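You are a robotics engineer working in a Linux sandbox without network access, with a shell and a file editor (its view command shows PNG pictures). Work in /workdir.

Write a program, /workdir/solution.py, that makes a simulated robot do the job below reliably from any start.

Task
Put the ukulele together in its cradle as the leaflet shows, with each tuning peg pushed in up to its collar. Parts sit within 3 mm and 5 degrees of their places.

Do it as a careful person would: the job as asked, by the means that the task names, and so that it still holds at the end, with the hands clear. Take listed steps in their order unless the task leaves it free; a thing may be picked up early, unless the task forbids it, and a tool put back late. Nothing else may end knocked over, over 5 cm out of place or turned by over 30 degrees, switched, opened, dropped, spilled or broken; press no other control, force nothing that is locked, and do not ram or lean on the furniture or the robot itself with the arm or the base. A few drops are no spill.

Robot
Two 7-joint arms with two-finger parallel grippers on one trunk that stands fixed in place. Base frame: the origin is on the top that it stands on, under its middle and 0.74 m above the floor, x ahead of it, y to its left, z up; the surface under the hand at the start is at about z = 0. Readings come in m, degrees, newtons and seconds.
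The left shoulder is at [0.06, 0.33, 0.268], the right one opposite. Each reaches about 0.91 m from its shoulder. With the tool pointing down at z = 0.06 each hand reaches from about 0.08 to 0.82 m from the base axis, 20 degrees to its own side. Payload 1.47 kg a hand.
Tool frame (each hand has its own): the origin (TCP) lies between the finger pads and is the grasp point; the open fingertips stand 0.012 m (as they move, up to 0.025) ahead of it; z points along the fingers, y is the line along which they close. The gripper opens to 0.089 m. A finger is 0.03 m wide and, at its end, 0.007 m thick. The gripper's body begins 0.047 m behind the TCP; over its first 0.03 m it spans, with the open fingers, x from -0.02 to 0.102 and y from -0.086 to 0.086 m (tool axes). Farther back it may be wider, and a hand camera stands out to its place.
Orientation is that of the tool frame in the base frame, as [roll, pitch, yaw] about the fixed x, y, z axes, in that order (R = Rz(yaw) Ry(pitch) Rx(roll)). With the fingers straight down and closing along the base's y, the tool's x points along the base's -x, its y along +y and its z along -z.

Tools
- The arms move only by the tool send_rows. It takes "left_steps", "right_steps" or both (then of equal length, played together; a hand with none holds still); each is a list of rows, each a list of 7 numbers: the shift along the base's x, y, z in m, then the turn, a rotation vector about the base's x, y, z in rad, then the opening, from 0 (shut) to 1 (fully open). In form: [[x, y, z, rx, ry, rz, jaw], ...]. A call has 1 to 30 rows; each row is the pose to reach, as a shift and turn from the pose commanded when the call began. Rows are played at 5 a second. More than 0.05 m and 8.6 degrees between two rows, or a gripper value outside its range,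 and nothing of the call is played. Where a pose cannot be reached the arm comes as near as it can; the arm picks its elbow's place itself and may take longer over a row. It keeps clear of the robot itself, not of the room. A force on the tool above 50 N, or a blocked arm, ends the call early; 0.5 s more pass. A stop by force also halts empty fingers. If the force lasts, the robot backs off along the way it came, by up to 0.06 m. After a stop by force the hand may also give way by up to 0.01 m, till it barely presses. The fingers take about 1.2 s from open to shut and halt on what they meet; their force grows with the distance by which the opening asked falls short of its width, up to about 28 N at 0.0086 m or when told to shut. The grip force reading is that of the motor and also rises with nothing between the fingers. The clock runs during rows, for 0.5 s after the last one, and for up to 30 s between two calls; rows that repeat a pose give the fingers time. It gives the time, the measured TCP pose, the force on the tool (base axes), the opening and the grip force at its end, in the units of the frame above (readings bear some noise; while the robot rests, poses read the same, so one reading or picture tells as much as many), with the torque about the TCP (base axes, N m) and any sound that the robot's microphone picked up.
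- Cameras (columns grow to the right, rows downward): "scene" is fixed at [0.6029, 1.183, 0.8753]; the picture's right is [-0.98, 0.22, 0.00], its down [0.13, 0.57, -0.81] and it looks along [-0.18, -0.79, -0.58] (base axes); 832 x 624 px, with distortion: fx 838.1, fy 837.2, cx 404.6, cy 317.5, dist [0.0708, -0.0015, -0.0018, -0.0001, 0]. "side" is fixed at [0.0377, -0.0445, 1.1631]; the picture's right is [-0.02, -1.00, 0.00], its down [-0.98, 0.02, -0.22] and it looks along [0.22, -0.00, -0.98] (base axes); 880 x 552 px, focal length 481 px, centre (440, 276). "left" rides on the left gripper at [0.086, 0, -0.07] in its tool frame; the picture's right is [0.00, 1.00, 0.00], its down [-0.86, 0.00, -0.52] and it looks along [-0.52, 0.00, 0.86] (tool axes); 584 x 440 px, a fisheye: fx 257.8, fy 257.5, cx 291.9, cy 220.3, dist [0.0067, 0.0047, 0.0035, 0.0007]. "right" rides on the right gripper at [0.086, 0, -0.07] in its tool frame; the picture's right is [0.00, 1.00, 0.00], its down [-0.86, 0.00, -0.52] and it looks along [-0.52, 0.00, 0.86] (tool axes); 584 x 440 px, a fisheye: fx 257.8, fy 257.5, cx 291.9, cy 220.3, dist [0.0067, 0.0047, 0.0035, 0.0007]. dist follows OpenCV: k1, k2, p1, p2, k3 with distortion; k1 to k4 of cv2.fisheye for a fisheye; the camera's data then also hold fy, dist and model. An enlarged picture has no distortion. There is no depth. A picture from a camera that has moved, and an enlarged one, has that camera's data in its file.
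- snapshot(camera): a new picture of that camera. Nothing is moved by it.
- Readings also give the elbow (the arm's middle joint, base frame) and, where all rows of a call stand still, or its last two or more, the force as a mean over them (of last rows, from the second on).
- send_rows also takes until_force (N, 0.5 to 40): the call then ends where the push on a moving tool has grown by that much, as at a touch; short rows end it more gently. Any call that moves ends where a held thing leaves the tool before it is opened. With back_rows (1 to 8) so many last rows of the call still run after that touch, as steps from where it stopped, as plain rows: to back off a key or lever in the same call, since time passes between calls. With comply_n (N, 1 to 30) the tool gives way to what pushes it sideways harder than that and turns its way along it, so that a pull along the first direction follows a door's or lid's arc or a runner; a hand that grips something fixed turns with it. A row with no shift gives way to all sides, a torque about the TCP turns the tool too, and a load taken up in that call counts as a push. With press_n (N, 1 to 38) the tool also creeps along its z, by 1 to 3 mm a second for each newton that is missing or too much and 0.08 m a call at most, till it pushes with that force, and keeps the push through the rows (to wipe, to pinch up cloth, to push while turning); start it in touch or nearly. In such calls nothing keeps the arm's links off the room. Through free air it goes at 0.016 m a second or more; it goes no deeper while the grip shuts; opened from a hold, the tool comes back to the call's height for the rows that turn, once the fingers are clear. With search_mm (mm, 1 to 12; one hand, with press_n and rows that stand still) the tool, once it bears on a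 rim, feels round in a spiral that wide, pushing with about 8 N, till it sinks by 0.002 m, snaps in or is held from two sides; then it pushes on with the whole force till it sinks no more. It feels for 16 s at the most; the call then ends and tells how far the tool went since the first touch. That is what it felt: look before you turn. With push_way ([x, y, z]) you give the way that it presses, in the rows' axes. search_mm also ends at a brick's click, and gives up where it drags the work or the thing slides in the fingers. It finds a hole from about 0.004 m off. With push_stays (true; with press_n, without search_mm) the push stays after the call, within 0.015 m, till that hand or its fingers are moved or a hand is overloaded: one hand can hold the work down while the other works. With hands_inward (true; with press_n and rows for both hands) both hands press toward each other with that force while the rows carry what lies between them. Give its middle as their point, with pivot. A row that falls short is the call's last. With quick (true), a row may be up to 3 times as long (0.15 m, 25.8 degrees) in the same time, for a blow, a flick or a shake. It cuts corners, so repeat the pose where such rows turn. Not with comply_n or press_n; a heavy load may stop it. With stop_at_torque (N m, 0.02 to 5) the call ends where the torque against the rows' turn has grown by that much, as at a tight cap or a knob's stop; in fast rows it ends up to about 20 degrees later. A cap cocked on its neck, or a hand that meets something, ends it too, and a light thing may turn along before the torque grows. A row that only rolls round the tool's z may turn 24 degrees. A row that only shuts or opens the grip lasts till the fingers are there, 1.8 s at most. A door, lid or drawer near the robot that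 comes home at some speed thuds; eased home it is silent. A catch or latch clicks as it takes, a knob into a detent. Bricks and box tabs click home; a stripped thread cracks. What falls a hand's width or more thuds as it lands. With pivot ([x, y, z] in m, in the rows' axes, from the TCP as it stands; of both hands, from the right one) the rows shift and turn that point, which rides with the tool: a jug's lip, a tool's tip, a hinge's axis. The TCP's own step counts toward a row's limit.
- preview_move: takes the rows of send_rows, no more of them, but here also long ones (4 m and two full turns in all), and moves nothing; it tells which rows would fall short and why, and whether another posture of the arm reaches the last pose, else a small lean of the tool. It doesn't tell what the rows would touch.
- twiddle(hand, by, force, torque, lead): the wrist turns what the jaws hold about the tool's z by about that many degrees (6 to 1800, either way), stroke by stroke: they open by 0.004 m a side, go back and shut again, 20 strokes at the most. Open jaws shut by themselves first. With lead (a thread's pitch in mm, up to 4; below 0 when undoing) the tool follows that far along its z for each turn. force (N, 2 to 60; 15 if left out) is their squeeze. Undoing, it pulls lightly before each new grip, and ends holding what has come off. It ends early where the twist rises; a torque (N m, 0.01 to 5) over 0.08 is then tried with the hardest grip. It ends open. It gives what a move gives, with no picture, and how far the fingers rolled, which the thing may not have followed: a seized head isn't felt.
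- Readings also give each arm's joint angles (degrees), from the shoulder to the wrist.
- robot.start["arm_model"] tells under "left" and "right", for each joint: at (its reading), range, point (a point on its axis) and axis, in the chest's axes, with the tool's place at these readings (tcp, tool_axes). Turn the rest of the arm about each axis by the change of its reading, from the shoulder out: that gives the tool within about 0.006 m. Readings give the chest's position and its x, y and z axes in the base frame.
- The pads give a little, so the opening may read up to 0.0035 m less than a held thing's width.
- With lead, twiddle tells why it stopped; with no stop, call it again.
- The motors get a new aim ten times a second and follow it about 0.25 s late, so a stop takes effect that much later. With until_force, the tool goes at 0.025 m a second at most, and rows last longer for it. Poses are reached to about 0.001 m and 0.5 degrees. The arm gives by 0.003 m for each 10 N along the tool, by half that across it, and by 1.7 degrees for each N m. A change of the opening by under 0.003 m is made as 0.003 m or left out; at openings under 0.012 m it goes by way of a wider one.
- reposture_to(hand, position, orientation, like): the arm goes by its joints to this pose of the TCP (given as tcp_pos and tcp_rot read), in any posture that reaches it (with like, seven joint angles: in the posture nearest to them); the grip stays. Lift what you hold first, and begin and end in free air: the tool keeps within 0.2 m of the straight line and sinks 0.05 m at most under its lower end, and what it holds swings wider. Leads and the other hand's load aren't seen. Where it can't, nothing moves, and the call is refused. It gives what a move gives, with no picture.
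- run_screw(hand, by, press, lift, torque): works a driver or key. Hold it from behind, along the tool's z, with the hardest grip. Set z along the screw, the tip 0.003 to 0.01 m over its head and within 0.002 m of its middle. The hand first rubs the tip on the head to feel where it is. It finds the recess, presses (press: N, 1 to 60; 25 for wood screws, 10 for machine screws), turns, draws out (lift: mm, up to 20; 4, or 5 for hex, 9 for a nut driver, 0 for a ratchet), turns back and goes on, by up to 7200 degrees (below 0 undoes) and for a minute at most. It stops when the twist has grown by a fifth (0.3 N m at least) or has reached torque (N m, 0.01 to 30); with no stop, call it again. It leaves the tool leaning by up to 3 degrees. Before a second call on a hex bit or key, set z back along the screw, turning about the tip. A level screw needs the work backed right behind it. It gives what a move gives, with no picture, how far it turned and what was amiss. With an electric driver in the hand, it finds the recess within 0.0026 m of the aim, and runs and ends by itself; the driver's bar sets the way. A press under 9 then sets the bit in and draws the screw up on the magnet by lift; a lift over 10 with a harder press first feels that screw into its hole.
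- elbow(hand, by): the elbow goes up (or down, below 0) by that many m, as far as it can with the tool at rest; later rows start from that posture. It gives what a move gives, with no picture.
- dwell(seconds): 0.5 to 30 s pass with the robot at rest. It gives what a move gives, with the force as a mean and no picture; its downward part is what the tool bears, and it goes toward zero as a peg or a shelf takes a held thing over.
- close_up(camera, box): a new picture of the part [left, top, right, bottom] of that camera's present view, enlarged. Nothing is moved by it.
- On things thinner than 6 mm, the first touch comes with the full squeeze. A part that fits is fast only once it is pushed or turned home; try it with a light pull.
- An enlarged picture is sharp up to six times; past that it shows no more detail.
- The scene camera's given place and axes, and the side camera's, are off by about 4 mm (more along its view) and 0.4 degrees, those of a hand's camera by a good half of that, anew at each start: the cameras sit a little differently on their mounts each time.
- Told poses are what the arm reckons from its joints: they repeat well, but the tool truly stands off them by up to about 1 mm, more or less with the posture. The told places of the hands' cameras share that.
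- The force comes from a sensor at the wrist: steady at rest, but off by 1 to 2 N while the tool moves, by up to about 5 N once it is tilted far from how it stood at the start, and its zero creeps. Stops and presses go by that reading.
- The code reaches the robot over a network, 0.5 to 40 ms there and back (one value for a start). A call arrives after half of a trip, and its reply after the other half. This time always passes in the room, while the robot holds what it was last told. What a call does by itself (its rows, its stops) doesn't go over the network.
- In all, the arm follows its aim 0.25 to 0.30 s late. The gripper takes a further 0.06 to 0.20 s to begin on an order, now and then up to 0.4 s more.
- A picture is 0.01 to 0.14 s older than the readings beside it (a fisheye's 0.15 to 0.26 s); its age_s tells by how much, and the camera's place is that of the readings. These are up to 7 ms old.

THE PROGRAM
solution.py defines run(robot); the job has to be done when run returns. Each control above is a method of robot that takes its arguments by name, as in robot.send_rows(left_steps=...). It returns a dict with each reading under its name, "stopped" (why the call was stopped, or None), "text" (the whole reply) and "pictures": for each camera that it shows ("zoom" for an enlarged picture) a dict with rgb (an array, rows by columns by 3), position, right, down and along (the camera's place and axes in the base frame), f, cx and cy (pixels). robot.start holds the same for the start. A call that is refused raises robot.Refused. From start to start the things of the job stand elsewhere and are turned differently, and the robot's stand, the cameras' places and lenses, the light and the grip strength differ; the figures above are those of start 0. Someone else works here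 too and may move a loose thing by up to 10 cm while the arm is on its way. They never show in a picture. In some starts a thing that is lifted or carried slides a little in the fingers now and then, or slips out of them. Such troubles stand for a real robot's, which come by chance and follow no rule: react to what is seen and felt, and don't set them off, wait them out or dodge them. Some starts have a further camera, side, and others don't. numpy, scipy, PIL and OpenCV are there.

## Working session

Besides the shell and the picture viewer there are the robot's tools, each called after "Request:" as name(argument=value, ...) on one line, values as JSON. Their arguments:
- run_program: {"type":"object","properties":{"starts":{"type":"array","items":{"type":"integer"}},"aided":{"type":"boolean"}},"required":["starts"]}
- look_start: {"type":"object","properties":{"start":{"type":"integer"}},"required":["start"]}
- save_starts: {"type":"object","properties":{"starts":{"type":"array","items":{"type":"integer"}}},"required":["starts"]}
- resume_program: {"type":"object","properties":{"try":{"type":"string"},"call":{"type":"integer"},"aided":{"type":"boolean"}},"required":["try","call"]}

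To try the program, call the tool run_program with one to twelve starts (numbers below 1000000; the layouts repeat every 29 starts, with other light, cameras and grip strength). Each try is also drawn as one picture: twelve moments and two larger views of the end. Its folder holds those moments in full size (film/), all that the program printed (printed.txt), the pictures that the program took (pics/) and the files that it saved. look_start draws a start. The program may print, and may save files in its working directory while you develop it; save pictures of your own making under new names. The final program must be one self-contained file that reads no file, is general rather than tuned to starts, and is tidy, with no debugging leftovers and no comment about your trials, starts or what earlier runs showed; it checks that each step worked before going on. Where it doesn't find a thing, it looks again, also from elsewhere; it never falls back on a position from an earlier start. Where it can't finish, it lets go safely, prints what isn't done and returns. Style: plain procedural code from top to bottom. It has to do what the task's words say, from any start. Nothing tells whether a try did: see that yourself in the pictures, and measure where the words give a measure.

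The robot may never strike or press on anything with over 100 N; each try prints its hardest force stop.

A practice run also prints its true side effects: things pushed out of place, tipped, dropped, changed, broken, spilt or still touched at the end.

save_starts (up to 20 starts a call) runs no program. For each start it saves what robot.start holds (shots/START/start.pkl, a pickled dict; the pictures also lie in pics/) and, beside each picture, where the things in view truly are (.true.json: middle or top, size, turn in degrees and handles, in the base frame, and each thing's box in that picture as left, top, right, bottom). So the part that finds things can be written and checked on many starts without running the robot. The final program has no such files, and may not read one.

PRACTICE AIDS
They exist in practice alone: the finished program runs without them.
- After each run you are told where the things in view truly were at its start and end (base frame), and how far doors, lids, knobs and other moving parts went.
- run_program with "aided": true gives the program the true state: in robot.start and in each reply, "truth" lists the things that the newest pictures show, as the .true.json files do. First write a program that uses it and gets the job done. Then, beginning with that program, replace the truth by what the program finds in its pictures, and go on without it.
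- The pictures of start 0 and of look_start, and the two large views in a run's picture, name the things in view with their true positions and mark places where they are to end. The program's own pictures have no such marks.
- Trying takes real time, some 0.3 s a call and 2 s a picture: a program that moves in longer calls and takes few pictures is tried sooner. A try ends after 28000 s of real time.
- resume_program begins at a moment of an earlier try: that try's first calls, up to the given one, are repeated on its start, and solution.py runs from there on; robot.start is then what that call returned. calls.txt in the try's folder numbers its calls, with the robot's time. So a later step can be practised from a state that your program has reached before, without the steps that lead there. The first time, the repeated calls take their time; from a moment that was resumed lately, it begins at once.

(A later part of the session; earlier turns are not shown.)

```bash
cd /workdir; cat src/j_pick.py src/m_run.py
```

```text
# ---------------------------------------------------------------- picking up

# Edge scores: above the one a fit is trusted at once, below the other it is worthless.
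SURE, FAINT = 0.55, 0.32


def refit(guesses, views, screens):
    """The guesses as the views show them; the search is widened if the last of them fits poorly."""
    fits = [fit(guesses, views, screens, 2.5)]
    for width in 1, 3:
        rough = [rough_fit(each, views, screens, 20) for each in guesses[:-1]]
        rough.append(rough_fit(altered(guesses[-1], doubt=width * guesses[-1].doubt), views, screens, 20))
        fits.append(fit(rough, views, screens, 2.5))
        best = max(fits, key=lambda fitted: sum(each.score for each in fitted))
        if best[-1].score > SURE:
            break
    return best


def best_fit(guesses, views, screens):
    return max((fit([guess], views, screens, 2.5)[0] for guess in guesses), key=lambda each: each.score)


def guess_in_hand(arm):
    """The load may have slid between the fingers, or turned about the line of their pinch."""
    pinch = arm.tool @ shift_mm(z=fingertip(arm.opening) - 4)
    return guess_of(arm.load.kind.model, arm.load.pose, spread((3, 0.7, 2), (1.5, 6, 1)), pinch)


def lying_flat(kind, pose):
    """The nearest pose in which a thing lies flat on the table."""
    upmost = pose[:3, np.argmax(np.abs(pose[2, :3]))]
    spin = unit(np.cross(upmost * np.sign(upmost[2]), UP)) * np.arccos(min(1, abs(upmost[2])))
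    level = nudged(pose @ shift(*kind.middle), np.r_[0, 0, 0, spin]) @ shift(*-kind.middle)
    return shift(z=-lowest(kind, level)) @ level


def lowest(kind, pose):
    return apply(pose, kind.hull)[:, 2].min()


def rolled(kind, pose, angle):
    return pose @ shift(*kind.middle) @ turn("x", angle) @ shift(*-kind.middle)


def resting_pose(kind, pose, views, screens):
    """A loose thing's pose as a scored guess; unless the pictures speak against it, it stands upright on the table."""
    levers = np.array([np.delete(np.ptp(kind.hull, axis=0), axis).max() / 2 for axis in range(3)])
    doubt, options = spread(3, np.maximum(2.5, 3 * MM / levers / DEG)), []
    for roll in range(0, 360, kind.topple or 360):
        start = rolled(kind, pose, roll)
        seen, = refit([guess_of(kind.model, start, doubt, start @ shift(*kind.middle))], views, screens)
        sunk = max(0, -lowest(kind, seen.pose))
        options.append((50 * sunk, altered(seen, pose=shift(z=sunk) @ seen.pose)))
        if min(lowest(kind, pose), lowest(kind, seen.pose)) < 0.005 and kind is not KINDS["peg"]:
            flat = guess_of(kind.model, lying_flat(kind, start), spread((3, 3, 0.3), (0.05, 0.05, 4)))
            options.append((-0.08, *refit([flat], views, screens)))
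        _, best = cheapest((handicap - each.score - 0.05 * each.pose[2, 2], each) for handicap, each in options)
        if best.score > SURE and best.pose[2, 2] > 0.9:
            break
    dbg("resting", np.array([each.score for _, each in options]))
    return best


def locate(cell, thing, views):
    """Measure a loose thing, which has to be about where it was seen."""
    seen = resting_pose(thing.kind, thing.pose, views, screens_for(cell, thing))
    dbg("locate", thing.name, seen.score, pstr(seen.pose), "moved", gap(thing.pose, seen.pose))
    dbg_show("locate", views, thing.kind.model, seen.pose, screens_for(cell, thing))
    if seen.score < max(FAINT, SURE - 0.12 * misses_at(cell, thing.name, centre_of(thing))):
        miss(cell, thing, f"the {thing.name} is not where it was seen")
    thing.pose = seen.pose


def hover_over(tool):
    return shift(z=0.025) @ tool @ shift(z=-0.03)


def step_aside(cell, arm, pose, posture):
    """Take the tool to where it looks down on a pose from the side that has more room."""
    options = [(1, raised(arm, pose))]
    for x, y in (0, 0.07), (0, -0.07), (-0.07, 0), (0.05, 0), (0, 0):
        aside = raised(arm, pose @ shift(x, y, -0.03))
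        cost, joints = best_posture(cell, arm, aside, posture)
        if cost < np.inf and bend_between(posture, joints) < 70:
            options.append((-min(room_aloft(cell, arm, joints)[0], 0.02), aside))
    travel(cell, arm, cheapest(options)[1], posture)


def inspect(cell, thing, plan):
    """Measure a lying thing from two places on the way to its grip."""
    arm, near = plan.arm, hover_over(plan.tool)
    park(cell, other_arm(cell, arm))
    set_jaw(cell, arm, plan.jaw)
    step_aside(cell, arm, near, plan.joints)
    views = [picture(cell, arm, apply(thing.pose, thing.kind.hull))]
    move(cell, arm, raised(arm, near))
    move(cell, arm, near)
    locate(cell, thing, views + [picture(cell, arm, apply(thing.pose, thing.kind.hull))])


def backed_off(tool, distance):
    """The tool drawn back; unless it lies level, as nearly upward as its fingers can pass what is between them."""
    way = unit(UP - tool[:3, 1] * tool[2, 1]) if tool[2, 2] < -0.4 else -tool[:3, 2]
    return shift(*distance * way) @ tool


def way_out(neck_pose, thing):
    """The shortest level shift that brings a thing out from under the neck."""
    skin, roof = apply(thing.pose, thinned(thing.kind.model.skin, 5 * MM)), apply(neck_pose, KINDS["neck"].model.skin)
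    roof = thinned(roof[roof[:, 2] > skin[:, 2].max() + 0.01, :2], 4 * MM)
    shifts = [distance * MM * turn("z", heading)[:3, 0] for distance in range(0, 90, 10) for heading in range(0, 360, 45)]
    return next((each for each in shifts if cdist((skin + each)[:, :2], roof).min(initial=1) > 6 * MM), shifts[0])


def close_on(cell, thing, plan):
    """Bring the open fingers round the thing and shut them; the opening has to show that they hold it."""
    arm, width, above = plan.arm, plan.grip.width, backed_off(plan.tool, 0.022)
    set_jaw(cell, arm, plan.jaw)
    move(cell, arm, above)
    glide(cell, arm, plan.tool, 2.5, until_force=6)
    if gap(arm.tool, plan.tool)[0] > 2:
        cell.balked.append((arm, plan.tool, (12, 10)))
        glide(cell, arm, above)
        raise RuntimeError(f"the fingers met something beside the {thing.name}")
    set_jaw(cell, arm, 0)
    send(cell, arm, np.zeros((3, 6)))
    dbg("grasped", arm.opening, width, arm.force)
    if not max(1, width - 4.5) < arm.opening < width + 2:
        set_jaw(cell, arm, plan.jaw)
        move(cell, arm, above)
        raise RuntimeError(f"the fingers missed the {thing.name}")
    slide = step_between(inv(plan.grip.tool), inv(arm.tool) @ thing.pose @ plan.twin)
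    arm.load, arm.hold = thing, shift(slide[0], 0, slide[2]) @ inv(plan.grip.tool)
    arm.least_opening = max(arm.opening - 6, arm.opening / 2)
    arm.goal, arm.put_back = plan.goal, Record(pose=thing.pose @ plan.twin, tool=plan.tool, joints=plan.joints)


def grasp(cell, thing, plan):
    """Take the thing from the table or the other hand and lift it a little; a picture has to show it held as planned."""
    arm, giver, neck = plan.arm, other_arm(cell, plan.arm), cell.parts[-1].host
    close_on(cell, thing, plan)
    if giver.load:
        arm.put_back = plan.goal
        release(cell, giver)
        move(cell, giver, giver.tool @ shift(z=-0.08))
        park(cell, giver)
    if neck.fitted and way_out(neck.pose, thing).any():
        move(cell, arm, shift(*way_out(neck.pose, thing) + 0.003 * UP) @ arm.tool, 3)
    move(cell, arm, shift(z=0.03) @ arm.tool, 6)
    views = [picture(cell, arm, apply(thing.pose, thing.kind.hull))]
    held, = refit([guess_in_hand(arm)], views, ())
    dbg("held", held.score, step_between(arm.hold, inv(arm.tool) @ held.pose) / spread(1, 1))
    dbg_show("held", views, held.model, held.pose, [])
    if held.score > FAINT:
        arm.hold = inv(arm.tool) @ held.pose
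    if plan.goal.seated and (held.score < FAINT or gap(thing.pose, held.pose)[1] > 10):
        cell.balked.append((arm, plan.tool, (12, 10)))
        raise RuntimeError(f"the {thing.name} does not sit in the fingers as it should")


def release(cell, arm):
    """Open the fingers a little and draw them up."""
    arm.load = None
    set_jaw(cell, arm, max(arm.opening + 7, 13))
    move(cell, arm, backed_off(arm.tool, 0.02) @ shift(z=-0.02), 8)


def set_down(cell, arm, place):
    """Stand the load at a place on the table, and let go; if it has tipped in the fingers, the table rights it."""
    tool = place.pose @ inv(arm.hold)
    tool = tool if max(gap(tool, place.tool)) < 6 else place.tool
    hanging = max(0, lowest(arm.load.kind, place.pose) - lowest(arm.load.kind, tool @ arm.hold))
    travel(cell, arm, shift(z=0.02 + hanging) @ tool, place.joints)
    glide(cell, arm, shift(z=-0.003) @ tool, 1, until_force=3 + 3 * (hanging > 0.002))
    release(cell, arm)


def choose_grip(cell, thing, seating, aside):
    """A grip that takes the thing to its seat, or to a free place if it is to go aside or is far better gripped there.

    A toppled thing goes to the other hand instead, if need be by way of a free place.
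    """
    make_way_for(cell, thing)
    plan, best = None if aside else plan_grip(cell, thing, seating.onward), cheapest(seating.best)[0]
    cost = plan.cost if plan else np.inf
    if cost > best + 4:
        places = free_places(cell, thing, seating.best)
        detours = [(max(3.5, best - 1), to_places(cell, thing, places))]
        if thing.kind.topple and max((thing.pose @ twin)[2, 2] for twin in thing.kind.twins) < 0.5:
            flat = [(0, lying_flat(thing.kind, pose @ turn("x", thing.kind.topple))) for _, pose in places]
            detours += [(6, to_other_hand(cell, thing)), (16, to_places(cell, thing, flat))]
        for handicap, onward in detours:
            detour = plan_grip(cell, thing, onward) if handicap < cost else None
            if detour and detour.cost + handicap < cost:
                plan, cost = detour, detour.cost + handicap
        plan = plan or plan_grip(cell, thing, detours[-1][1], (-24, -12, 12, 24))
    dbg("plan", thing.name, *([plan.arm.name, plan.goal.seated or plan.grip.across, plan.cost, plan.grip.cost, plan.grip.width, plan.jaw, pstr(plan.grip.tool), plan.joints.round()] if plan else []))
    return plan


def hand_over(cell, giver, seating):
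    """Pass a toppled thing to the other hand, in a grip that can stand it upright."""
    thing = giver.load
    travel(cell, giver, giver.goal.pose @ inv(giver.hold), giver.goal.joints)
    plan = choose_grip(cell, thing, seating, aside=True)
    if not plan:
        balk(cell, giver, giver.tool, f"cannot pass the {thing.name} on")
    travel(cell, plan.arm, backed_off(plan.tool, 0.1), plan.joints)
    grasp(cell, thing, plan)
    return plan


def pick_up(cell, thing, seating, aside=False):
    """Look closely at the thing, and take it as soon as the best grip is the one that the hand hovers over."""
    looked = None
    for look in range(5):
        plan = choose_grip(cell, thing, seating, aside)
        if look and not plan:
            break
        if not plan:
            locate(cell, thing, circle_over(cell, cell.arms, apply(thing.pose, thing.kind.hull)))
        elif looked and plan.arm is looked.arm and max(np.divide(gap(plan.tool, looked.tool), (40, 20))) < 1:
            grasp(cell, thing, plan)
            return hand_over(cell, plan.arm, seating) if plan.grip.across in TOPPLED else plan
        else:
            inspect(cell, thing, plan)
        looked = plan
    miss(cell, thing, f"there is no grip on the {thing.name}")


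# ---------------------------------------------------------------- the job

# The steps of the leaflet: the part, what it goes into, its pose there, how deep it goes in,
# how far above its seat it is let go, and the points of it that are joined (mm).
STEPS = [
    ("brace", "body", shift_mm(-19.7, 0, 0) @ turn("z", 90), 13, 0, corners(both(60), [0], [-8])),
    ("neck", "body", shift_mm(120.15, 0, 3.35), 36, 0, [(-8, 0, -39)]),
    ("soundboard", "body", shift_mm(0, 0, 3.3), 6.7, 0, corners((-80, 80), both(55), [0])),
    ("rosette", "soundboard", shift_mm(45.16, 0, 4), 8, 6, corners(both(16), both(16), [-8])),
    ("bridge", "soundboard", shift_mm(-51.65, 0, 9) @ turn("z", 90), 8.4, 0, corners(both(28), [0], [-9])),
    ("saddle", "bridge", shift_mm(0, 0, 10), 6, 0, corners(both(18), [0], [-8])),
    ("string guide", "neck", shift_mm(175.7, 0, 10) @ turn("z", 90), 6, 0, corners(both(16), [0], [-8])),
    ("fretboard", "neck", shift_mm(71, 0, 5.4), 5.8, 0, corners((-50.7, 57.6), [0], [-5.4])),
] + [("peg", "neck", shift_mm(x, 28.05 * side, -14.5) @ turn("z", -90 * side), 26.5, 0, [(24, 0, 0)])
     for side in both(1) for x in (216.4, 261.2)]


def new_cell(robot):
    """Everything that the program knows about the robot and the table."""
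    arms = []
    for name in HANDS:
        model = robot.start["arm_model"][name]
        sign = np.sign(model["axis"][0][2])
        resting = np.array([-35 if name == "left" else 0, -22, 0, 90, 0, 112, 0.0])
        arms.append(Record(name=name, signs=np.array([sign, 1] * 3 + [sign]), limits=model["range"] + JOINT_MARGINS,
                           shoulder=np.add(model["point"][0], robot.start["chest position"]), resting=resting,
                           parked=resting, aim=np.eye(4), mount=np.eye(4), jaw=FULL_OPENING, load=None, table=None,
                           way_back=np.zeros(3)))
    things = [Record(name=name, kind=KINDS[name], pose=None, strayed=True, host=None, home=None)
              for name in ("leaflet", "body", "rack", "holder")]
    for name, host, seat, depth, drop, joints in STEPS:
        host = next(thing for thing in things if thing.name == host)
        things.append(Record(name=name, kind=KINDS[name], pose=None, strayed=True, host=host, seat=seat, depth=depth,
                             drop=drop, joints=np.array(joints) * MM, fitted=False, workers=arms, hardest_push=0))
    cell = Record(robot=robot, arms=arms, things=things, parts=[thing for thing in things if thing.host],
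                  stand=stand_model(arms), views=[], balked=[], misses=[], chance=np.random.default_rng(0), last_flown=None,
                  near=np.array([-0.1, -0.55]), far=np.array([0.7, 0.7]))
    take_readings(cell, robot.start)
    return cell


def stand_clear(cell):
    """Put back what is held (but leave a peg that sticks in its hole), and raise both arms."""
    stand_back(cell, cell.arms)
    for arm in sorted(cell.arms, key=lambda arm: (bool(arm.load), arm is not cell.last_flown)):
        if arm.load and at_hole(arm.load):
            if started(arm.load) or glide(cell, arm, shift(*-way_in(arm.load) * 0.02) @ arm.aim, 1, until_force=4):
                release(cell, arm)
        if arm.load:
            set_down(cell, arm, arm.put_back)
        park(cell, arm)


def in_the_way(cell, part, neck):
    """Whether the neck, once fitted, would make a loose part hard to get at."""
    seated = apply(final_pose(neck), thinned(neck.kind.model.skin, 0.01))
    if part.strayed or cdist(seated[:, :2], apply(part.pose, part.kind.patch)[:, :2]).min() > 0.08:
        return False
    if way_out(final_pose(neck), part).any():
        return True
    lying, neck.pose = neck.pose, final_pose(neck)
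    plan = plan_grip(cell, part)
    neck.pose = lying
    sooner = plan_grip(cell, part)
    dbg("in the way?", part.name, plan and plan.cost, sooner and sooner.cost)
    return bool(sooner) and (not plan or plan.cost > sooner.cost + 2.5)


def put_aside(cell, part):
    plan = pick_up(cell, part, seating_of(cell, part), aside=True)
    set_down(cell, plan.arm, plan.goal)


def take_handiest(cell, part):
    """Of several like parts that lie loose, let this one be that which is easiest to get at."""
    like, options = [other for other in named(cell, part.name) if not (other.fitted or at_hole(other))], []
    if len(like) > 1:
        for other in like:
            make_way_for(cell, other)
            plan = plan_grip(cell, other)
            options.append(((plan.cost if plan else 20) + 5 * misses_at(cell, other.name, centre_of(other)), other))
        _, handiest = cheapest(options)
        part.pose, handiest.pose = handiest.pose, part.pose


def fetch(cell, part):
    """Pick a part up in a grip that seats it, if need be by way of a free place on the table."""
    take_handiest(cell, part)
    seating = seating_of(cell, part)
    for _ in range(4):
        plan = pick_up(cell, part, seating)
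        if plan.goal.seated:
            return plan
        set_down(cell, plan.arm, plan.goal)
    raise RuntimeError(f"no grip brings the {part.name} to its seat")


def install(cell, part):
    """Do one step of the leaflet, or what is left of it, and see that it worked."""
    if part.strayed:
        find_again(cell, part)
    if started(part) or at_hole(part):
        examine(cell, [part])
        stand_clear(cell)
    if not (part.fitted or part.strayed or at_hole(part) or in_slot(part)):
        plan = fetch(cell, part)
        part.workers, part.host_known = [plan.arm, other_arm(cell, plan.arm)], False
        bring_to_seat(cell, plan.arm)
        if part.name == "peg":
            start_peg(cell, part.workers, part)
        else:
            part.workers = with_watcher(cell, plan.arm, part, plan.goal.joints)
            (centre_over if part.drop else lower_in)(cell, part.workers, part)
        release(cell, plan.arm)
        part.pose = shift_mm(z=-part.drop) @ part.pose
        sight_seat(cell, part.workers, part)
        part.fitted = is_home(part) and part.name != "peg"
    if at_hole(part) and not (part.fitted or part.strayed):
        press_home(cell, part.workers, part)
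        examine(cell, [part])
    if in_slot(part) and not (part.fitted or part.strayed):
        square_up(cell, part, nearest_seat(part))
        examine(cell, [part])
    dbg("RESULT", part.name, still_out(part), step_between(np.eye(4), inv(nearest_seat(part)) @ part.pose) / spread(1, 1))
    if not part.fitted:
        raise RuntimeError(f"the {part.name} is not home")


def persevere(cell, action, *arguments):
    """Do something; after a trouble, put things in order and try again."""
    cell.balked.clear()
    for attempt in range(7):
        try:
            if attempt:
                stand_clear(cell)
            return action(cell, *arguments)
        except (RuntimeError, cell.robot.Refused) as trouble:
            dbg("TROUBLE", trouble, "@", "/".join(frame.name for frame in __import__("traceback").extract_tb(trouble.__traceback__)[1:]))
            last_trouble = trouble
    raise RuntimeError(last_trouble)


def install_missing(cell, parts):
    for part in [part for part in parts if not part.fitted]:
        for later in cell.parts[2:] if part.name == "neck" else ():
            if in_the_way(cell, later, part):
                persevere(cell, put_aside, later)
        persevere(cell, install, part)


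def complete(cell, parts, groups):
    """Fit the parts, and look over some groups of them that sit loosely, till all are home."""
    for _ in range(5):
        install_missing(cell, parts)
        for group in groups:
            persevere(cell, examine, group)
        if all(part.fitted for part in parts):
            return
    raise RuntimeError("not all parts stay in place")


def assemble(cell):
    on_body, (guide, fretboard), pegs = cell.parts[3:6], cell.parts[6:8], cell.parts[8:]
    persevere(cell, survey)
    complete(cell, cell.parts[:6], [on_body])
    install_missing(cell, cell.parts)
    persevere(cell, straighten, guide)
    complete(cell, cell.parts, [pegs, [guide], [fretboard], on_body])


def run(robot):
    cell = new_cell(robot)
    try:
        assemble(cell)
        print("The ukulele is assembled.")
    except RuntimeError as trouble:
        print(f"Stopped, because {trouble}. Not fitted:", ", ".join(part.name for part in cell.parts if not part.fitted))
    try:
        stand_clear(cell)
    except (RuntimeError, robot.Refused) as trouble:
        print(f"The arms could not be parked, because {trouble}.")
        for arm in cell.arms:
            with contextlib.suppress(RuntimeError, robot.Refused):
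                if arm.load:
                    glide(cell, arm, shift(z=-arm.tool[2, 3]) @ arm.tool, until_force=3)
                    release(cell, arm)
                move(cell, arm, raised(arm, arm.tool))
```

```bash
cd /workdir; cat src/k_fit.py
```

```text
# ---------------------------------------------------------------- fitting a part

SEATED = 1.5
SLIDING = "string guide", "peg"
HEADSTOCK_WIDTH = 56.1
STAND_OFF = 0.007
LOOSE_HOST = spread((2.5, 2.5, 0.7), (0.2, 0.2, 0.5))
KNOWN_HOST = spread(0.2, 0.07)


def nearest_seat(thing, pose=None):
    """Of the like poses in which a part may be seated, the one that is turned least from a pose, by default its own."""
    return min((seat for _, seat in seats_of(thing)), key=lambda seat: gap(seat, thing.pose if pose is None else pose)[1])


def still_out(thing):
    """How far, in mm, the part has yet to go in at the joint that lags most."""
    return np.max((apply(nearest_seat(thing), thing.joints) - apply(thing.pose, thing.joints)) @ way_in(thing)) / MM


def off_line(thing):
    """How far, in mm, the middle of a part is from the line along which it goes in."""
    return norm(np.cross(apply(nearest_seat(thing), thing.kind.middle) - centre_of(thing), way_in(thing))) / MM


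def started(thing):
    """Whether the part is in line with its seat and some way in."""
    return off_line(thing) < 4 and gap(nearest_seat(thing), thing.pose)[1] < 10 and -3 < still_out(thing) < thing.depth - 2.5


def at_hole(thing):
    """Whether the part is a peg that stands where, unless it is held, only its hole can bear it."""
    return thing.name == "peg" and off_line(thing) < 8 and abs(still_out(thing)) < thing.depth + 12


def in_slot(thing):
    """Whether the part is the string guide and stands in its slot, along which it is free to slide."""
    upright = gap(nearest_seat(thing), thing.pose)[1] < 10
    return thing.name == "string guide" and upright and off_line(thing) < 16 and abs(still_out(thing)) < SEATED


def is_home(thing):
    return started(thing) and still_out(thing) < SEATED and not (in_slot(thing) and off_line(thing) > SEATED)


def tool_at(arm, out):
    """The pose of the tool that holds its load in line with the seat, so many mm out of it."""
    return shift(*-way_in(arm.load) * out * MM) @ nearest_seat(arm.load, arm.goal.pose) @ inv(arm.hold)


def note_pose(cell, thing, pose):
    """Give a thing a new pose; the parts fitted to it go along."""
    for part in cell.things:
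        if part.host is thing and part.fitted:
            note_pose(cell, part, pose @ inv(thing.pose) @ part.pose)
    thing.pose = pose


def follow_neck(cell, peg, views):
    """Measure the neck at a peg's hole. It swings in the cradle, and one edge of its slots is much like the next."""
    neck, screens = peg.host, screens_for(cell, peg.host, peg)
    poses = [neck.pose] + [neck.host.home @ turn("z", swing) @ neck.seat for swing in np.linspace(*both(1.5), 7)]
    best = best_fit([guess_of(neck.kind.model, pose, LOOSE_HOST, pose @ peg.seat) for pose in poses], views, screens)
    dbg("neck", best.score, step_between(final_pose(peg), best.pose @ peg.seat) / spread(1, 1))
    if best.score < FAINT:
        raise RuntimeError("the headstock cannot be made out")
    note_pose(cell, neck, best.pose)


def measure_joint(cell, thing, views, guess=None):
    """Measure a part and what it goes into in the same views; gives the part's edge score.

    A host that was seen well before the part hid it keeps its place, unless another one fits clearly better.
    """
    if thing.name == "peg":
        follow_neck(cell, thing, views)
    host, joint = thing.host, shift(*apply(nearest_seat(thing), thing.joints).mean(axis=0))
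    guess, screens, options = guess or guess_of(thing.kind.model, thing.pose, spread(2.5, 3)), screens_for(cell, thing, host), []
    for handicap, doubt in [(0, KNOWN_HOST)] * thing.host_known + [(0.08, LOOSE_HOST)]:
        seen_host, seen_part = refit([guess_of(host.kind.model, host.pose, doubt, joint), guess], views, screens)
        options.append((handicap - max(seen_host.score, SURE - 0.1), seen_host, seen_part))
        if seen_host.score > 0.7:
            break
    _, seen_host, seen_part = cheapest(options)
    dbg("sight", len(views), (*[each[1].score for each in options], seen_part.score), "host", step_between(joint, seen_host.pose @ inv(host.pose) @ joint) / spread(1, 1), "part", step_between(thing.pose, seen_part.pose) / spread(1, 1))
    dbg_show("host", views, seen_host.model, seen_host.pose, screens)
    dbg_show("part", views, seen_part.model, seen_part.pose, screens)
    if seen_host.score > FAINT:
        note_pose(cell, host, seen_host.pose)
    if seen_host.score > SURE and thing.name != "peg":
        thing.host_known = True
    if seen_part.score > FAINT:
        thing.pose = seen_part.pose
    return seen_part.score


def sight_seat(cell, arms, thing):
    """Measure a part at its seat, from the working hand and the watching one."""
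    arm, seat = arms[0], nearest_seat(thing)
    around = (thing.joints[:, None] + np.array(corners(both(30), both(30), [0])) * MM).reshape(-1, 3)
    close = np.vstack([apply(thing.pose, around), apply(seat, around)])
    whole = np.vstack([close, apply(thing.pose, thing.kind.hull)])
    views = [picture(cell, each, points) for each in arms for points in ([close, whole] if thing.name == "neck" else [whole])]
    if measure_joint(cell, thing, views, arm.load and guess_in_hand(arm)) < FAINT:
        raise RuntimeError(f"the {thing.name} cannot be made out at its seat")
    arm.hold = inv(arm.tool) @ thing.pose


def examine(cell, parts):
    """Look at some parts that ought to be at their seats from all round, and note which of them are home."""
    views = circle_over(cell, cell.arms, np.vstack([apply(part.pose, part.kind.hull) + 0.015 * np.array(corner)
                                                    for part in parts for corner in corners(both(1), both(1), [0])]))
    for part in parts:
        if part.name in SLIDING:
            slid = [guess_of(part.kind.model, part.pose @ shift_mm(x), spread(1.5, 1)) for x in range(-15, 16, 3)]
            part.pose = best_fit(slid, views, screens_for(cell, part)).pose
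        part.host_known = False
        part.strayed = measure_joint(cell, part, views) < FAINT + 0.1
        part.fitted = not part.strayed and is_home(part)
        dbg("examined", part.name, part.fitted, still_out(part), step_between(np.eye(4), inv(nearest_seat(part)) @ part.pose) / spread(1, 1))


def bring_to_seat(cell, arm):
    """Carry the load to its seat, which is measured from the side first, since the load may hide it."""
    thing = arm.load
    step_aside(cell, arm, tool_at(arm, thing.depth + 8), arm.goal.joints)
    sight_seat(cell, [arm], thing)
    move(cell, arm, raised(arm, tool_at(arm, thing.depth + 8)))


def with_watcher(cell, arm, thing, posture):
    """The working hand, and the other one if it could be brought to watch the seat."""
    points = thing.kind.model.point
    near = apply(nearest_seat(thing), thinned(points[cdist(points, thing.joints).min(axis=1) < 0.03], 0.005))
    watcher = other_arm(cell, arm)
    make_way_for(cell, thing)
    park(cell, watcher)
    return [arm, watcher] if watch(cell, watcher, near - way_in(thing) * (thing.depth + 4) * MM, posture) else [arm]


def feel_about(cell, arm, radius):
    """Slide the load round in a spiral under a light push, so that it finds its way down."""
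    turns = np.linspace(0, 6 * np.pi, 27)
    spiral = np.c_[np.cos(turns), np.sin(turns)] * np.linspace(0.3, radius, 27)[:, None] * MM
    send(cell, arm, np.pad(spiral, ((0, 3), (0, 4))), press_n=3, push_way=[0, 0, -1])


def lower_in(cell, arms, thing):
    """Lower the held part into its seat; where it catches, feel about, and failing that lift it and aim anew."""
    arm = arms[0]
    for trial in range(5):
        for out in 12, 4:
            move(cell, arm, tool_at(arm, thing.depth + out), 5)
            sight_seat(cell, arms, thing)
        glide(cell, arm, tool_at(arm, thing.depth + 2), 1)
        for out, enough in (thing.depth - 4.5, thing.depth - 2.3), (-3, SEATED):
            glide(cell, arm, tool_at(arm, out), 0.7, until_force=3 + trial)
            dbg("fed", still_out(thing), "of", thing.depth, step_between(nearest_seat(thing), thing.pose) / spread(1, 1))
            if still_out(thing) > enough:
                feel_about(cell, arm, 1.2 + 0.3 * trial)
                dbg("felt", still_out(thing), arm.force)
            sight_seat(cell, arms, thing)
            dbg("seen", still_out(thing), step_between(nearest_seat(thing), thing.pose) / spread(1, 1))
            if still_out(thing) > enough:
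                break
        else:
            return
        glide(cell, arm, shift_mm(z=thing.depth + 6 - still_out(thing)) @ arm.aim, 2)
    raise RuntimeError(f"the {thing.name} does not go in")


def centre_over(cell, arms, thing):
    """Hold a loosely fitting part in the mouth of its hole, clear of the wall all round, so that it sinks in by itself."""
    arm = arms[0]
    for out in thing.depth + 12, thing.depth + 4:
        move(cell, arm, tool_at(arm, out), 5)
        sight_seat(cell, arms, thing)
    unloaded = arm.force[2]
    glide(cell, arm, tool_at(arm, thing.drop), 0.7, until_force=3)
    sight_seat(cell, arms, thing)
    for nudge in range(30):
        if off_line(thing) < 0.1 + 0.006 * nudge:
            break
        step = 0.4 * step_between(arm.tool, tool_at(arm, thing.drop)) + cell.chance.normal(0, spread(0.08, 0.04))
        step[2] += 0.3 * MM * beyond(arm.force[2] - unloaded, 1.5)
        send(cell, arm, [step, step])
    dbg("centred", nudge, step_between(nearest_seat(thing), thing.pose) / spread(1, 1))
    if off_line(thing) > 1 or still_out(thing) > thing.depth - 0.5:
        raise RuntimeError(f"the {thing.name} does not go in")


def square_up(cell, guide, place):
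    """Slide the string guide, and the fretboard beside it, to a place, by closing the fingers almost to its length."""
    opening = np.ptp(guide.kind.hull[:, 0]) / MM + 1
    tools = [place @ turn("z", side) @ shift_mm(z=fingertip(opening) - 8.3) @ POINTING_DOWN for side in both(90)]
    make_way_for(cell, guide)
    _, joints, arm, tool = cheapest((*comfort(cell, arm, tool), arm, tool) for arm in cell.arms for tool in tools)
    park(cell, other_arm(cell, arm))
    set_jaw(cell, arm, opening + 2 * gap(guide.pose, place)[0] + 16)
    travel(cell, arm, shift(z=0.02) @ tool, joints)
    glide(cell, arm, tool, 2, until_force=4)
    if gap(arm.tool, tool)[0] < 3:
        set_jaw(cell, arm, opening)
        set_jaw(cell, arm, opening + 14)
        note_pose(cell, guide.host, shift(*(place - nearest_seat(guide))[:3, 3]) @ guide.host.pose)
        guide.pose = nearest_seat(guide)
    move(cell, arm, shift(z=0.03) @ tool)


def straighten(cell, guide):
    """Pushing the pegs in swings the neck in the cradle and lets the string guide walk; bring both back in line."""
    examine(cell, [guide])
    seat = nearest_seat(guide)
    if in_slot(guide) and not guide.strayed:
        square_up(cell, guide, seat @ shift((inv(seat) @ final_pose(guide))[0, 3]))


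# ---------------------------------------------------------------- the pegs

@functools.lru_cache(maxsize=None)
def stances(flat):
    """Poses of the tool, as (handicap, pose), whose shut fingers stand against the y-z plane from the side of +x.

    Against a flat face, a corner of the fingertips will do too.
    """
    options = []
    for heading, along, outward in itertools.product((0, 90, 180, 270), range(-60, 61, 15), (0, 16)):
        axes = turn("y", outward) @ turn("x", along) @ turn("z", heading) @ POINTING_DOWN @ shift_mm(z=8 - fingertip(0))
        fingers = apply(axes, gripper_model(0).skin) / MM
        options.append((abs(along) / 40 + outward / 14, shift_mm(-fingers[np.abs(fingers[:, 2]) < 5, 0].min()) @ axes))
        if flat:
            axes = turn("y", 16) @ axes @ turn("z", 45)
            corner = cheapest(apply(axes, np.multiply(corners(both(15), both(7), [fingertip(0)]), MM)))
            options.append((abs(along) / 40 + 1.5, shift(*-corner - 2 * MM * UP) @ axes))
    return by_cost(options)


def stance(cell, arm, faces, beside, obstacles):
    """The best way to stand shut fingers against one of some faces, each given by a frame whose x points out of it.

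    beside lists postures of the other arm. Gives (cost, joints above the place, face, tool pose).
    """
    best = np.inf, None, None, None
    for face, (handicap, against) in itertools.product(faces, stances(len(faces) > 1)):
        pose, near = face @ against, face @ shift(STAND_OFF) @ against
        cost = handicap + 2 * (face is not faces[0]) + 0.7 * (gap(arm.tool, pose)[1] > 5) + 4 * balks_at(cell, arm, pose)
        strain, joints = best_posture(cell, arm, pose, beside=beside) if cost < best[0] else (np.inf, None)
        if cost + strain < best[0]:
            cost += crowding(cell, obstacles, shift(z=-0.004) @ near, 0, 0)
            above, lifted = best_posture(cell, arm, shift(z=0.07) @ near, joints, beside)
            if cost + max(strain, above) < best[0] and bend_between(joints, lifted) < 45:
                best = cost + max(strain, above), lifted, face, pose
    return best


def stand_back(cell, arms):
    """Take the hands off the faces that they stand against, so that they do not drag the neck along as they leave."""
    steps = [np.outer(np.minimum(np.arange(1, 8) / 5, 1), np.r_[arm.way_back, 0, 0, 0]) for arm in arms]
    for arm in arms:
        arm.way_back = np.zeros(3)
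    if np.any(steps):
        send(cell, arms[0], *steps)


def stand_against(cell, arm, peg, faces, beside):
    """Stand shut fingers lightly against one of some faces; gives the pose that the tool aimed at."""
    cost, joints, face, pose = stance(cell, arm, faces, beside, obstacles_near(cell, peg, nearest_seat(peg)))
    if cost == np.inf:
        raise RuntimeError(f"the {arm.name} hand has no room at the headstock")
    dbg("stance", arm.name, cost, pstr(inv(face) @ pose), joints.round())
    near = shift(*face[:3, 0] * STAND_OFF) @ pose
    set_jaw(cell, arm, 0)
    if np.any(np.greater(gap(arm.tool, near), (6, 4))):
        travel(cell, arm, shift(z=0.02) @ near, joints)
        move(cell, arm, near, 5)
    arm.way_back = face[:3, 0] * STAND_OFF
    glide(cell, arm, pose, 1, until_force=4)
    return pose


def far_faces(cell, peg):
    """Where a peg may be backed, the neck being in line with the body: on the peg opposite, else on the headstock."""
    face = final_pose(peg) @ shift_mm(HEADSTOCK_WIDTH)
    face[2, 3] = (peg.host.pose @ peg.seat)[2, 3]
    if any(other.fitted and other.seat[0, 3] == peg.seat[0, 3] for other in named(cell, "peg")):
        return [face @ shift(-peg.kind.hull[:, 0].min())]
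    return [face @ shift_mm(y=y) for y in (0, -18, 18)]


def squeeze(cell, arms, peg, distance, most, post=None):
    """Push a peg in by a distance (mm), or till it is home, while the other hand bears the push instead of the cradle.

    The arms give way like springs, so both are steered by their readings and unwound together afterwards.
    If the backing hand has a post, the hands first carry the headstock till it stands there.
    """
    push, starts, rests = np.r_[way_in(peg), 0, 0, 0], [arm.aim for arm in arms], [arm.force for arm in arms]
    aims, yielded, out, slack, station, sliding = starts, np.zeros((2, 6)), still_out(peg), 0, 0, peg.hardest_push
    for _ in range(70):
        gone = np.array([step_between(start, arm.tool) for start, arm in zip(starts, arms)])
        felt = np.pad(np.subtract([arm.force for arm in arms], rests), ((0, 0), (0, 3)))
        closed, force, backing = (gone[0] - gone[1]) @ push / MM, -felt[0] @ push, felt[1] @ push
        slack = min(closed, 6) if min(force - 2, backing - 1) < 0 else slack
        sliding = max(sliding, force) if closed - slack < out - 1.5 else sliding
        peg.hardest_push = max(peg.hardest_push, force)
        dbg("squeeze", closed - slack, force, backing, gone[1, :3] / MM, felt[:, 1:3].ravel())
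        if closed - slack > distance or force > min(most, sliding + 6):
            break
        give = 0.4 * np.clip(beyond(force - backing, 0.7), *both(3.5)) * (abs(station) < 8)
        station -= give
        yielded = np.clip(yielded + 0.2 * MM * beyond(felt - np.outer(felt @ push, push), 1.2), *both(1.5 * MM))
        wanted = np.outer([closed + station, station], push * MM) + yielded
        steps = np.outer([1.4 - give, -0.4], push * MM) + 0.6 * (wanted - gone)
        aims = list(map(nudged, aims, steps))
        if send(cell, arms[0], *[np.outer([0.5, 1], step) for step in steps]):
            aims, post = [arm.tool for arm in arms], None
            break
    shares = np.minimum(np.arange(1, 13) / 10, 1)
    if post is not None:
        step = np.clip(step_between(arms[1].tool, post), *both(spread((6, 6, 0), 0)))
        aims = [nudged(aim, step) for aim in aims]
        send(cell, arms[0], np.outer(shares, step), np.outer(shares, step))
        dbg("carried", step[:2] / MM, arms[0].force, arms[1].force)
    send(cell, arms[0], *[np.outer(shares, step_between(aim, arm.tool)) for aim, arm in zip(aims, arms)])
    dbg("unwound", arms[0].force, arms[1].force)


def start_peg(cell, arms, peg):
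    """Push the held peg part of the way in; the fingers' grip is too weak for the rest."""
    arm, backer = arms
    move(cell, arm, tool_at(arm, peg.depth + 8), 8)
    stand_against(cell, backer, peg, far_faces(cell, peg), [arm.joints, arm.goal.joints])
    sight_seat(cell, arms, peg)
    first_hold = arm.hold
    for _ in range(4):
        if not started(peg):
            move(cell, arm, tool_at(arm, peg.depth + 3), 3)
            sight_seat(cell, arms, peg)
            glide(cell, arm, tool_at(arm, peg.depth), 1)
        squeeze(cell, arms, peg, 7, 25)
        sight_seat(cell, arms, peg)
        dbg("seen", still_out(peg), step_between(nearest_seat(peg), peg.pose) / spread(1, 1))
        if still_out(peg) < 15 or gap(first_hold, arm.hold)[0] > 3:
            break
    if not started(peg):
        raise RuntimeError("the peg does not go in")


def press_home(cell, arms, peg):
    """Push a started peg home by the end of its button, between the shut fingers of both hands.

    Before they let go, the hands bring the neck back in line with the cradle.
    """
    (arm, backer), neck = arms, peg.host
    end = neck.pose @ peg.seat @ shift(peg.kind.hull[:, 0].min() - still_out(peg) * MM) @ turn("z", 180)
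    crept = neck.pose[:3, 0] * (step_between(final_pose(neck), neck.pose)[:3] @ neck.pose[:3, 0])
    stand_back(cell, arms)
    stand_against(cell, arm, peg, [end], backer.joints)
    post = stand_against(cell, backer, peg, far_faces(cell, peg), arm.joints)
    squeeze(cell, arms, peg, still_out(peg) + 5, 40, shift(*-beyond(crept, MM)) @ post)
    note_pose(cell, neck, final_pose(neck))
    peg.pose = nearest_seat(peg)
    stand_back(cell, arms)
    for each in arms:
        move(cell, each, shift(z=0.04) @ each.tool)
```

```bash
cd /workdir/dev; cat land.py | head -50; python land.py 2>&1 | tail -60; ls ../runs | wc -l; df -h /workdir | tail -1
```

```text
# how slipped parts came to lie, and whether they were fitted afterwards
import pickle,glob,re,numpy as np,sys
for f in sorted(glob.glob('/workdir/runs/0%s*_start*/dbg.txt'%(sys.argv[1] if len(sys.argv)>1 else '2'))):
    d=f[:-8];D=open(f).read().split('\n')
    for n,l in enumerate(D):
        m=re.match(r'\[(\d+)\] TROUBLE the (.*) slipped out',l)
        if m:
            nl=next((x for x in D[n:] if '] locate '+m[2] in x),'')
            print(d.split('/')[-1],m[1],m[2],'|',re.sub(r'(?<!\b0)\.\d+','',nl.split(m[2])[-1].split('moved')[0]),'fitted' if any('RESULT '+m[2] in x for x in D[n:]) else 'LOST')
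021_start100 266 brace |  0.63 [285 -93 7][72 -0.2 111]  LOST
022_start102 260 rosette |  0.7 [163 -334 12][-0.02 0.04 16]  LOST
023_start124 311 rosette |  [0.89] [265 88 73][10 11 16]  fitted
023_start131 167 neck |  [0.84 0.4] [379 24 44][0.19 4 -90]  fitted
023_start131 252 soundboard |  [0.85 0.3] [339 499 19][7 0.74 173]  fitted
023_start131 438 saddle |  [0.77 0.46 0.25] [539 17 8][-115 -9 92]  LOST
023_start143 320 bridge |  [0.69] [319 240 76][-27 -0.24 5]  fitted
024_start154 341 soundboard |  0.86 [408 471 22][-0.09 -0.05 82]  fitted
024_start154 772 peg |  0.71 [190 -100 5][-0.09 -2 -60]  fitted
024_start172 1270 rosette |  LOST
026_start180 423 soundboard |  0.81 [284 430 25][-12 2 20]  LOST
026_start196 200 brace |  0.69 [238 -254 16][-0.0 0.01 104]  fitted
026_start196 439 rosette |  0.85 [418 -410 11][-0.01 0.05 0.45]  fitted
027_start208 201 brace |  0.9 [337 119 56][6 -29 2]  fitted
027_start208 325 neck |  0.25 [244 63 42][-0.0 0.0 -80]  LOST
027_start217 208 brace |  0.91 [224 -40 16][86 9 156]  fitted
027_start217 240 brace |  0.85 [211 -91 14][90 -8 -5]  fitted
027_start217 272 brace |  0.85 [168 -137 4][90 -0.05 -82]  fitted
027_start217 778 fretboard |  0.81 [476 209 19][-0.33 0.03 -101]  fitted
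027_start223 646 fretboard |  0.72 [394 85 6][0.01 -0.01 -89]  LOST
027_start230 377 rosette |  0.69 [194 -11 -1][179 -0.07 1]  fitted
027_start230 860 fretboard |  0.34 [421 126 12][-12 -1 -96]  LOST
95
/dev/vda        252G  7.6G   74G  10% /
```

```bash
cd /workdir/dev; cat mock.py mock_extra.py u9.py u14.py st.py u17.py mk.sh
```

```text
# kinematic stand-in for the robot, with perfect vision: checks planning on all layouts.  mock.py half [layouts] [-v]
from t7 import *
from tab import truth
for _f in sorted(glob.glob('/workdir/src/[e-z]*.py')): exec(compile(open(_f).read(),_f,'exec'))
import time,traceback,warnings;warnings.simplefilter('ignore')
VERB='-v' in sys.argv
OUT=[]
def dbg(*a):
    t=' '.join(str(np.round(x,2).tolist()) if isinstance(x,(np.ndarray,float)) else str(x) for x in a)
    if VERB: print(t[:200])
    if a[0]=='plan' and len(a)>2 and not sys._getframe(2).f_locals.get('looked',1): pass
    elif a[0]=='plan' and len(a)>2: OUT.append(f"{a[1][:3]}:{a[2][0]}{'' if a[3] in (True,'seat') else '*'+str(a[3])[:1]}{a[4]:.0f}")
    elif a[0]=='stance' and a[2]>5: OUT.append(f'/{a[1][0]}{a[2]:.0f}')
    elif a[0] in ('TROUBLE','plan'): OUT.append("<"+t.replace("TROUBLE ","").replace("install/","").replace("fetch/","")+">")
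def dbg_show(*a): pass
class Refused(Exception): pass
class Mock:
    Refused=Refused
    def __init__(s,n):
        s.start=pickle.load(open(f'/workdir/shots/{n}/start.pkl','rb'));s.r={k:v for k,v in s.start.items() if k.startswith(HANDS)};s.n=0;s.held={}
    def put(s,h,T,q):
        s.r[h+'_tcp_pos']=T[:3,3].tolist();s.r[h+'_tcp_rot']=Rotation.from_matrix(T[:3,:3]).as_euler('xyz',degrees=True);s.r[h+'_joint angles']=q
    def arm(s,h): return s.cell.arms[HANDS.index(h)]
    def dwell(s,**k): s.n+=1;return dict(s.r)
    def reposture_to(s,hand,position,orientation,like):
        s.n+=1;T=shift(*position);T[:3,:3]=Rotation.from_euler('xyz',orientation,degrees=True).as_matrix();s.put(hand,T,like);return dict(s.r)
    def send_rows(s,**k):
        s.n+=1;st=None
        for h in HANDS:
            if h+'_steps' not in k: continue
            a=s.arm(h);R=np.array(k[h+'_steps']);assert len(R)<=30
            d=np.diff(np.vstack([np.zeros(7),R]),axis=0);assert norm(d[:,:3]).max()<=.05 and norm(d[:,3:6]).max()<=8.6*DEG
            T=a.aim;ld=a.load
            if ld is not None and 'until_force' in k:
                P=T@a.hold;S=min((p for _,p in seats_of(ld)),key=lambda p:gap(p,P)[1]);w=S[:3,0] if ld.name=='peg' else -UP;o=(P-S)[:3,3]@w
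                if gap(S,P)[0]<15 and o>0: T=shift(*-w*o)@T
                T=shift(z=max(0,-apply(P,ld.kind.hull)[:,2].min()))@T
            J=postures(a,T,0.5)
            if not len(J) or bend_between(a.joints,J).min()>100: st='mock: falls short'
            else: s.put(h,T,J[norm(J-a.joints).argmin()])
            s.r[h+'_opening']=R[-1,6]*.089 if R[-1,6]>0 else s.held.get(h,0)*1e-3
            if R[-1,6]>0: s.held.pop(h,None)
        return dict(s.r,stopped=st)
def true_pose(t):
    n=NAMES[t['name']];k=KINDS[n];yaw=t['yaw']+(90 if n in('brace','bridge','saddle','string guide','peg') else 0);R=turn('z',yaw)
    if n in('saddle','string guide','brace') and t['tilt']>60: R=R@turn('x',90)
    if n=='saddle' and LAY in (1,27): R=turn('z',88)@turn('x',90) if LAY==27 else turn('z',63.3)@turn('x',-90)
    if n=='peg' and .0135<t['centre'][2]<.0195:
        b=[x for x in truth(LAY) if x['name']=='ukulele body'][0]['centre'];R=R@turn('x',40*np.sign(t['centre'][1]-b[1]+.54))
    if n=='leaflet': return shift(*t['centre'][:2])@R@shift(0,-.0965)
    return shift(*t['centre'])@R@shift(*-k.middle)
def survey(cell):
    cell.robot.cell=cell;tr=truth(LAY);b=[t for t in tr if t['name']=='ukulele body'][0]['centre']
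    sweep(cell)
    for t in tr:
        th=[x for x in cell.things if x.name==NAMES[t['name']] and x.pose is None]
        if th: th[0].pose=true_pose(t)
    for x in cell.things:
        if x.name=='rack': x.pose=shift(b[0]+.035,b[1]-.54,.0045)
        if x.name=='holder': x.pose=shift(b[0]-.0855,b[1]-.2305,.012)@turn('z',-90)
        if x.name=='body': x.pose=x.home=shift(b[0],b[1],.06)@turn('z',-90)
    cell.things=[x for x in cell.things if x.pose is not None]
    for x in cell.things: x.strayed=False
    cell.near=np.array([-.06,b[1]-.755]);cell.far=np.array([b[0]+.45,b[1]+.47])
    g=np.array(corners(np.arange(-6,int(cell.far[0]*100))/100,np.arange(int(cell.near[1]*100),int(cell.far[1]*100))/100,[0]))
    occ=np.vstack([apply(p,thinned(m.skin,.008)) for m,p in screens_for(cell)]+[corners([b[0]+.155],np.arange(b[1]-.42,b[1]+.12,.005),[0])])
    from scipy.spatial import cKDTree
    cell.bare=g[(cKDTree(occ[:,:2]).query(g[:,:2])[0]>.008)&(cdist(g[:,:2],[(0,0),(.06,.33),(.06,-.33)]).min(1)>.065)]
    for a in cell.arms[::-1]: circle_over(cell,[a],apply(named(cell,'body')[0].pose,KINDS['body'].hull))
    circle_over(cell,cell.arms,apply(named(cell,'rack')[0].pose,KINDS['rack'].hull))
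def picture(*a,**k): return None
def locate(*a,**k): pass
def clutter(*a): return 0
def refit(g,*a): return [altered(x,score=1) for x in g]
def squeeze(cell,arms,peg,distance,most,post=None): glide(cell,arms[0],shift(*way_in(peg)*min(distance,still_out(peg))*MM)@arms[0].aim)
def sight_seat(*a,**k): pass
_set_jaw=set_jaw
def set_jaw(cell,arm,opening):
    f=sys._getframe(1).f_locals
    if opening==0 and 'width' in f: cell.robot.held[arm.name]=f['width']
    _set_jaw(cell,arm,opening)
if os.path.exists('/workdir/dev/mock_extra.py'): exec(open('/workdir/dev/mock_extra.py').read())
if __name__=='__main__':
  lays=[int(a) for a in sys.argv[2:] if a.isdigit()] or range(29)
  for LAY in lays[int(sys.argv[1])::2]:
    OUT.clear();t0=time.time();m=Mock(LAY)
    try: run(m)
    except Exception: print(traceback.format_exc()[-600:])
    print(LAY,f'{time.time()-t0:.0f}s',m.n,' '.join(k for k,_ in itertools.groupby(OUT))[:400],flush=True)
def follow_neck(*a): pass
def measure_joint(cell,thing,views,guess=None):
    return 1
def find_again(cell,thing): thing.strayed=False
_release=release
def release(cell,arm):
    t=arm.load;_release(cell,arm)
    if t.name!='peg' and gap(nearest_seat(t),t.pose)[0]<3: t.pose=nearest_seat(t)
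def best_fit(g,*a):
    f=sys._getframe(1).f_locals;p=f['part'];k=len(g)//2
    if p.name=='string guide' and not hasattr(p,'walked'): p.walked=True;k+=2
    return g[k]
import sys;W=sys.argv[1];sys.argv.append('-v')
from u4 import *
import mock
if W=='ring':
    cell,t=state(27,12-1);t=cell.parts[3];t.fitted=False;t.pose=shift(.292,.138,.0632)@turn('x',180)
if W=='ring2':
    cell,t=state(2,3);t.pose=shift(.45,-.25,0)@turn('x',180)
if W=='brace':
    cell,t=state(5,0);t.pose=shift(.163,-.382,.016)@turn('z',84)
if W=='sunk':
    cell,t=state(20,11);t=cell.parts[3];t.fitted=False;t.pose=shift(0,-.005,0)@t.pose
t0=time.time();persevere(cell,install,t);print(time.time()-t0)
# continue in mock from a saved state
from st import *
import mock
for a in sys.argv[1:]:
    if ':' not in a: continue
    r=list(map(int,a.split(':')));cell,t=saved(*r);mock.OUT.clear();t0=time.time()
    for p in cell.parts: p.workers=cell.arms
    try: install_missing(cell,cell.parts)
    except RuntimeError as e: print('FAIL',e)
    print(a,cell.near,cell.things[1].pose[:2,3].round(3),f'{time.time()-t0:.0f}s',' '.join(k for k,_ in itertools.groupby(mock.OUT))[:600],flush=True)
from u4 import *
import mock,pickle
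def saved(run,s,call=None):
    S=pickle.load(open('/workdir/runs/%03d_start%d/states.pkl'%(run,s),'rb'));k=max(c for c in S if call is None or c<=call);z=pickle.loads(S[k])
    cell,_=state(s%29,0)
    for t,d in zip(cell.things,z['things']): vars(t).update(d)
    vars(cell).update(z['cell']);cell.bare=np.round(cell.bare.astype(float),2)
    return cell,next((p for p in cell.parts if not p.fitted),None)
def before(run,s,step):
    S=pickle.load(open('/workdir/runs/%03d_start%d/states.pkl'%(run,s),'rb'))
    return saved(run,s,next(k for k in sorted(S) if sum(bool(t.get('fitted')) for t in pickle.loads(S[k])['things'])==step))
from t7 import *
import show,re,time
R=sorted(glob.glob('/workdir/runs/02[346]_start*/show.pkl'))[int(sys.argv[1])::2]
for f in R:
    n,s=map(int,re.search(r'(\d+)_start(\d+)',f).groups());seen=set()
    for e in show.entries(n,s):
        if e.tag=='locate' and e.name in('brace','saddle','string guide','rosette'):
            K=KINDS[e.name];key=e.name,*np.round(apply(e.pose,K.middle)*50),abs(e.pose[2,2])>.95
            if key in seen or (n<26 and key[-1]): continue
            seen.add(key);V=e.views();t=time.time();r=resting_pose(K,e.pose,V,e.screens);t=time.time()-t
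            d=norm(apply(r.pose-e.pose,K.middle))/MM
            if not key[-1] or d>.6 or r.score<.6 or r.pose[2,2]<.95:
                r2=resting_pose(K,rolled(K,e.pose,180),V,e.screens)
                print(s,s%29,e.call,e.name[:3],pstr(e.pose).split(']')[1],'->',round(r.score,2),round(d,1),pstr(r.pose).split(']')[1],'agree' if gap(r.pose,r2.pose)[1]<8 else ('DIFF',round(r2.score,2),pstr(r2.pose)),f'{t:.0f}s',flush=True)
#!/bin/bash
cd /workdir/dev; (python3 mock.py 0 "$@" & python3 mock.py 1 "$@"; wait) > /workdir/tmp/mock.txt 2>&1; grep -vE "^The uku|^Stopped" /workdir/tmp/mock.txt | sort -n | cut -c1-230 | tail -40
```

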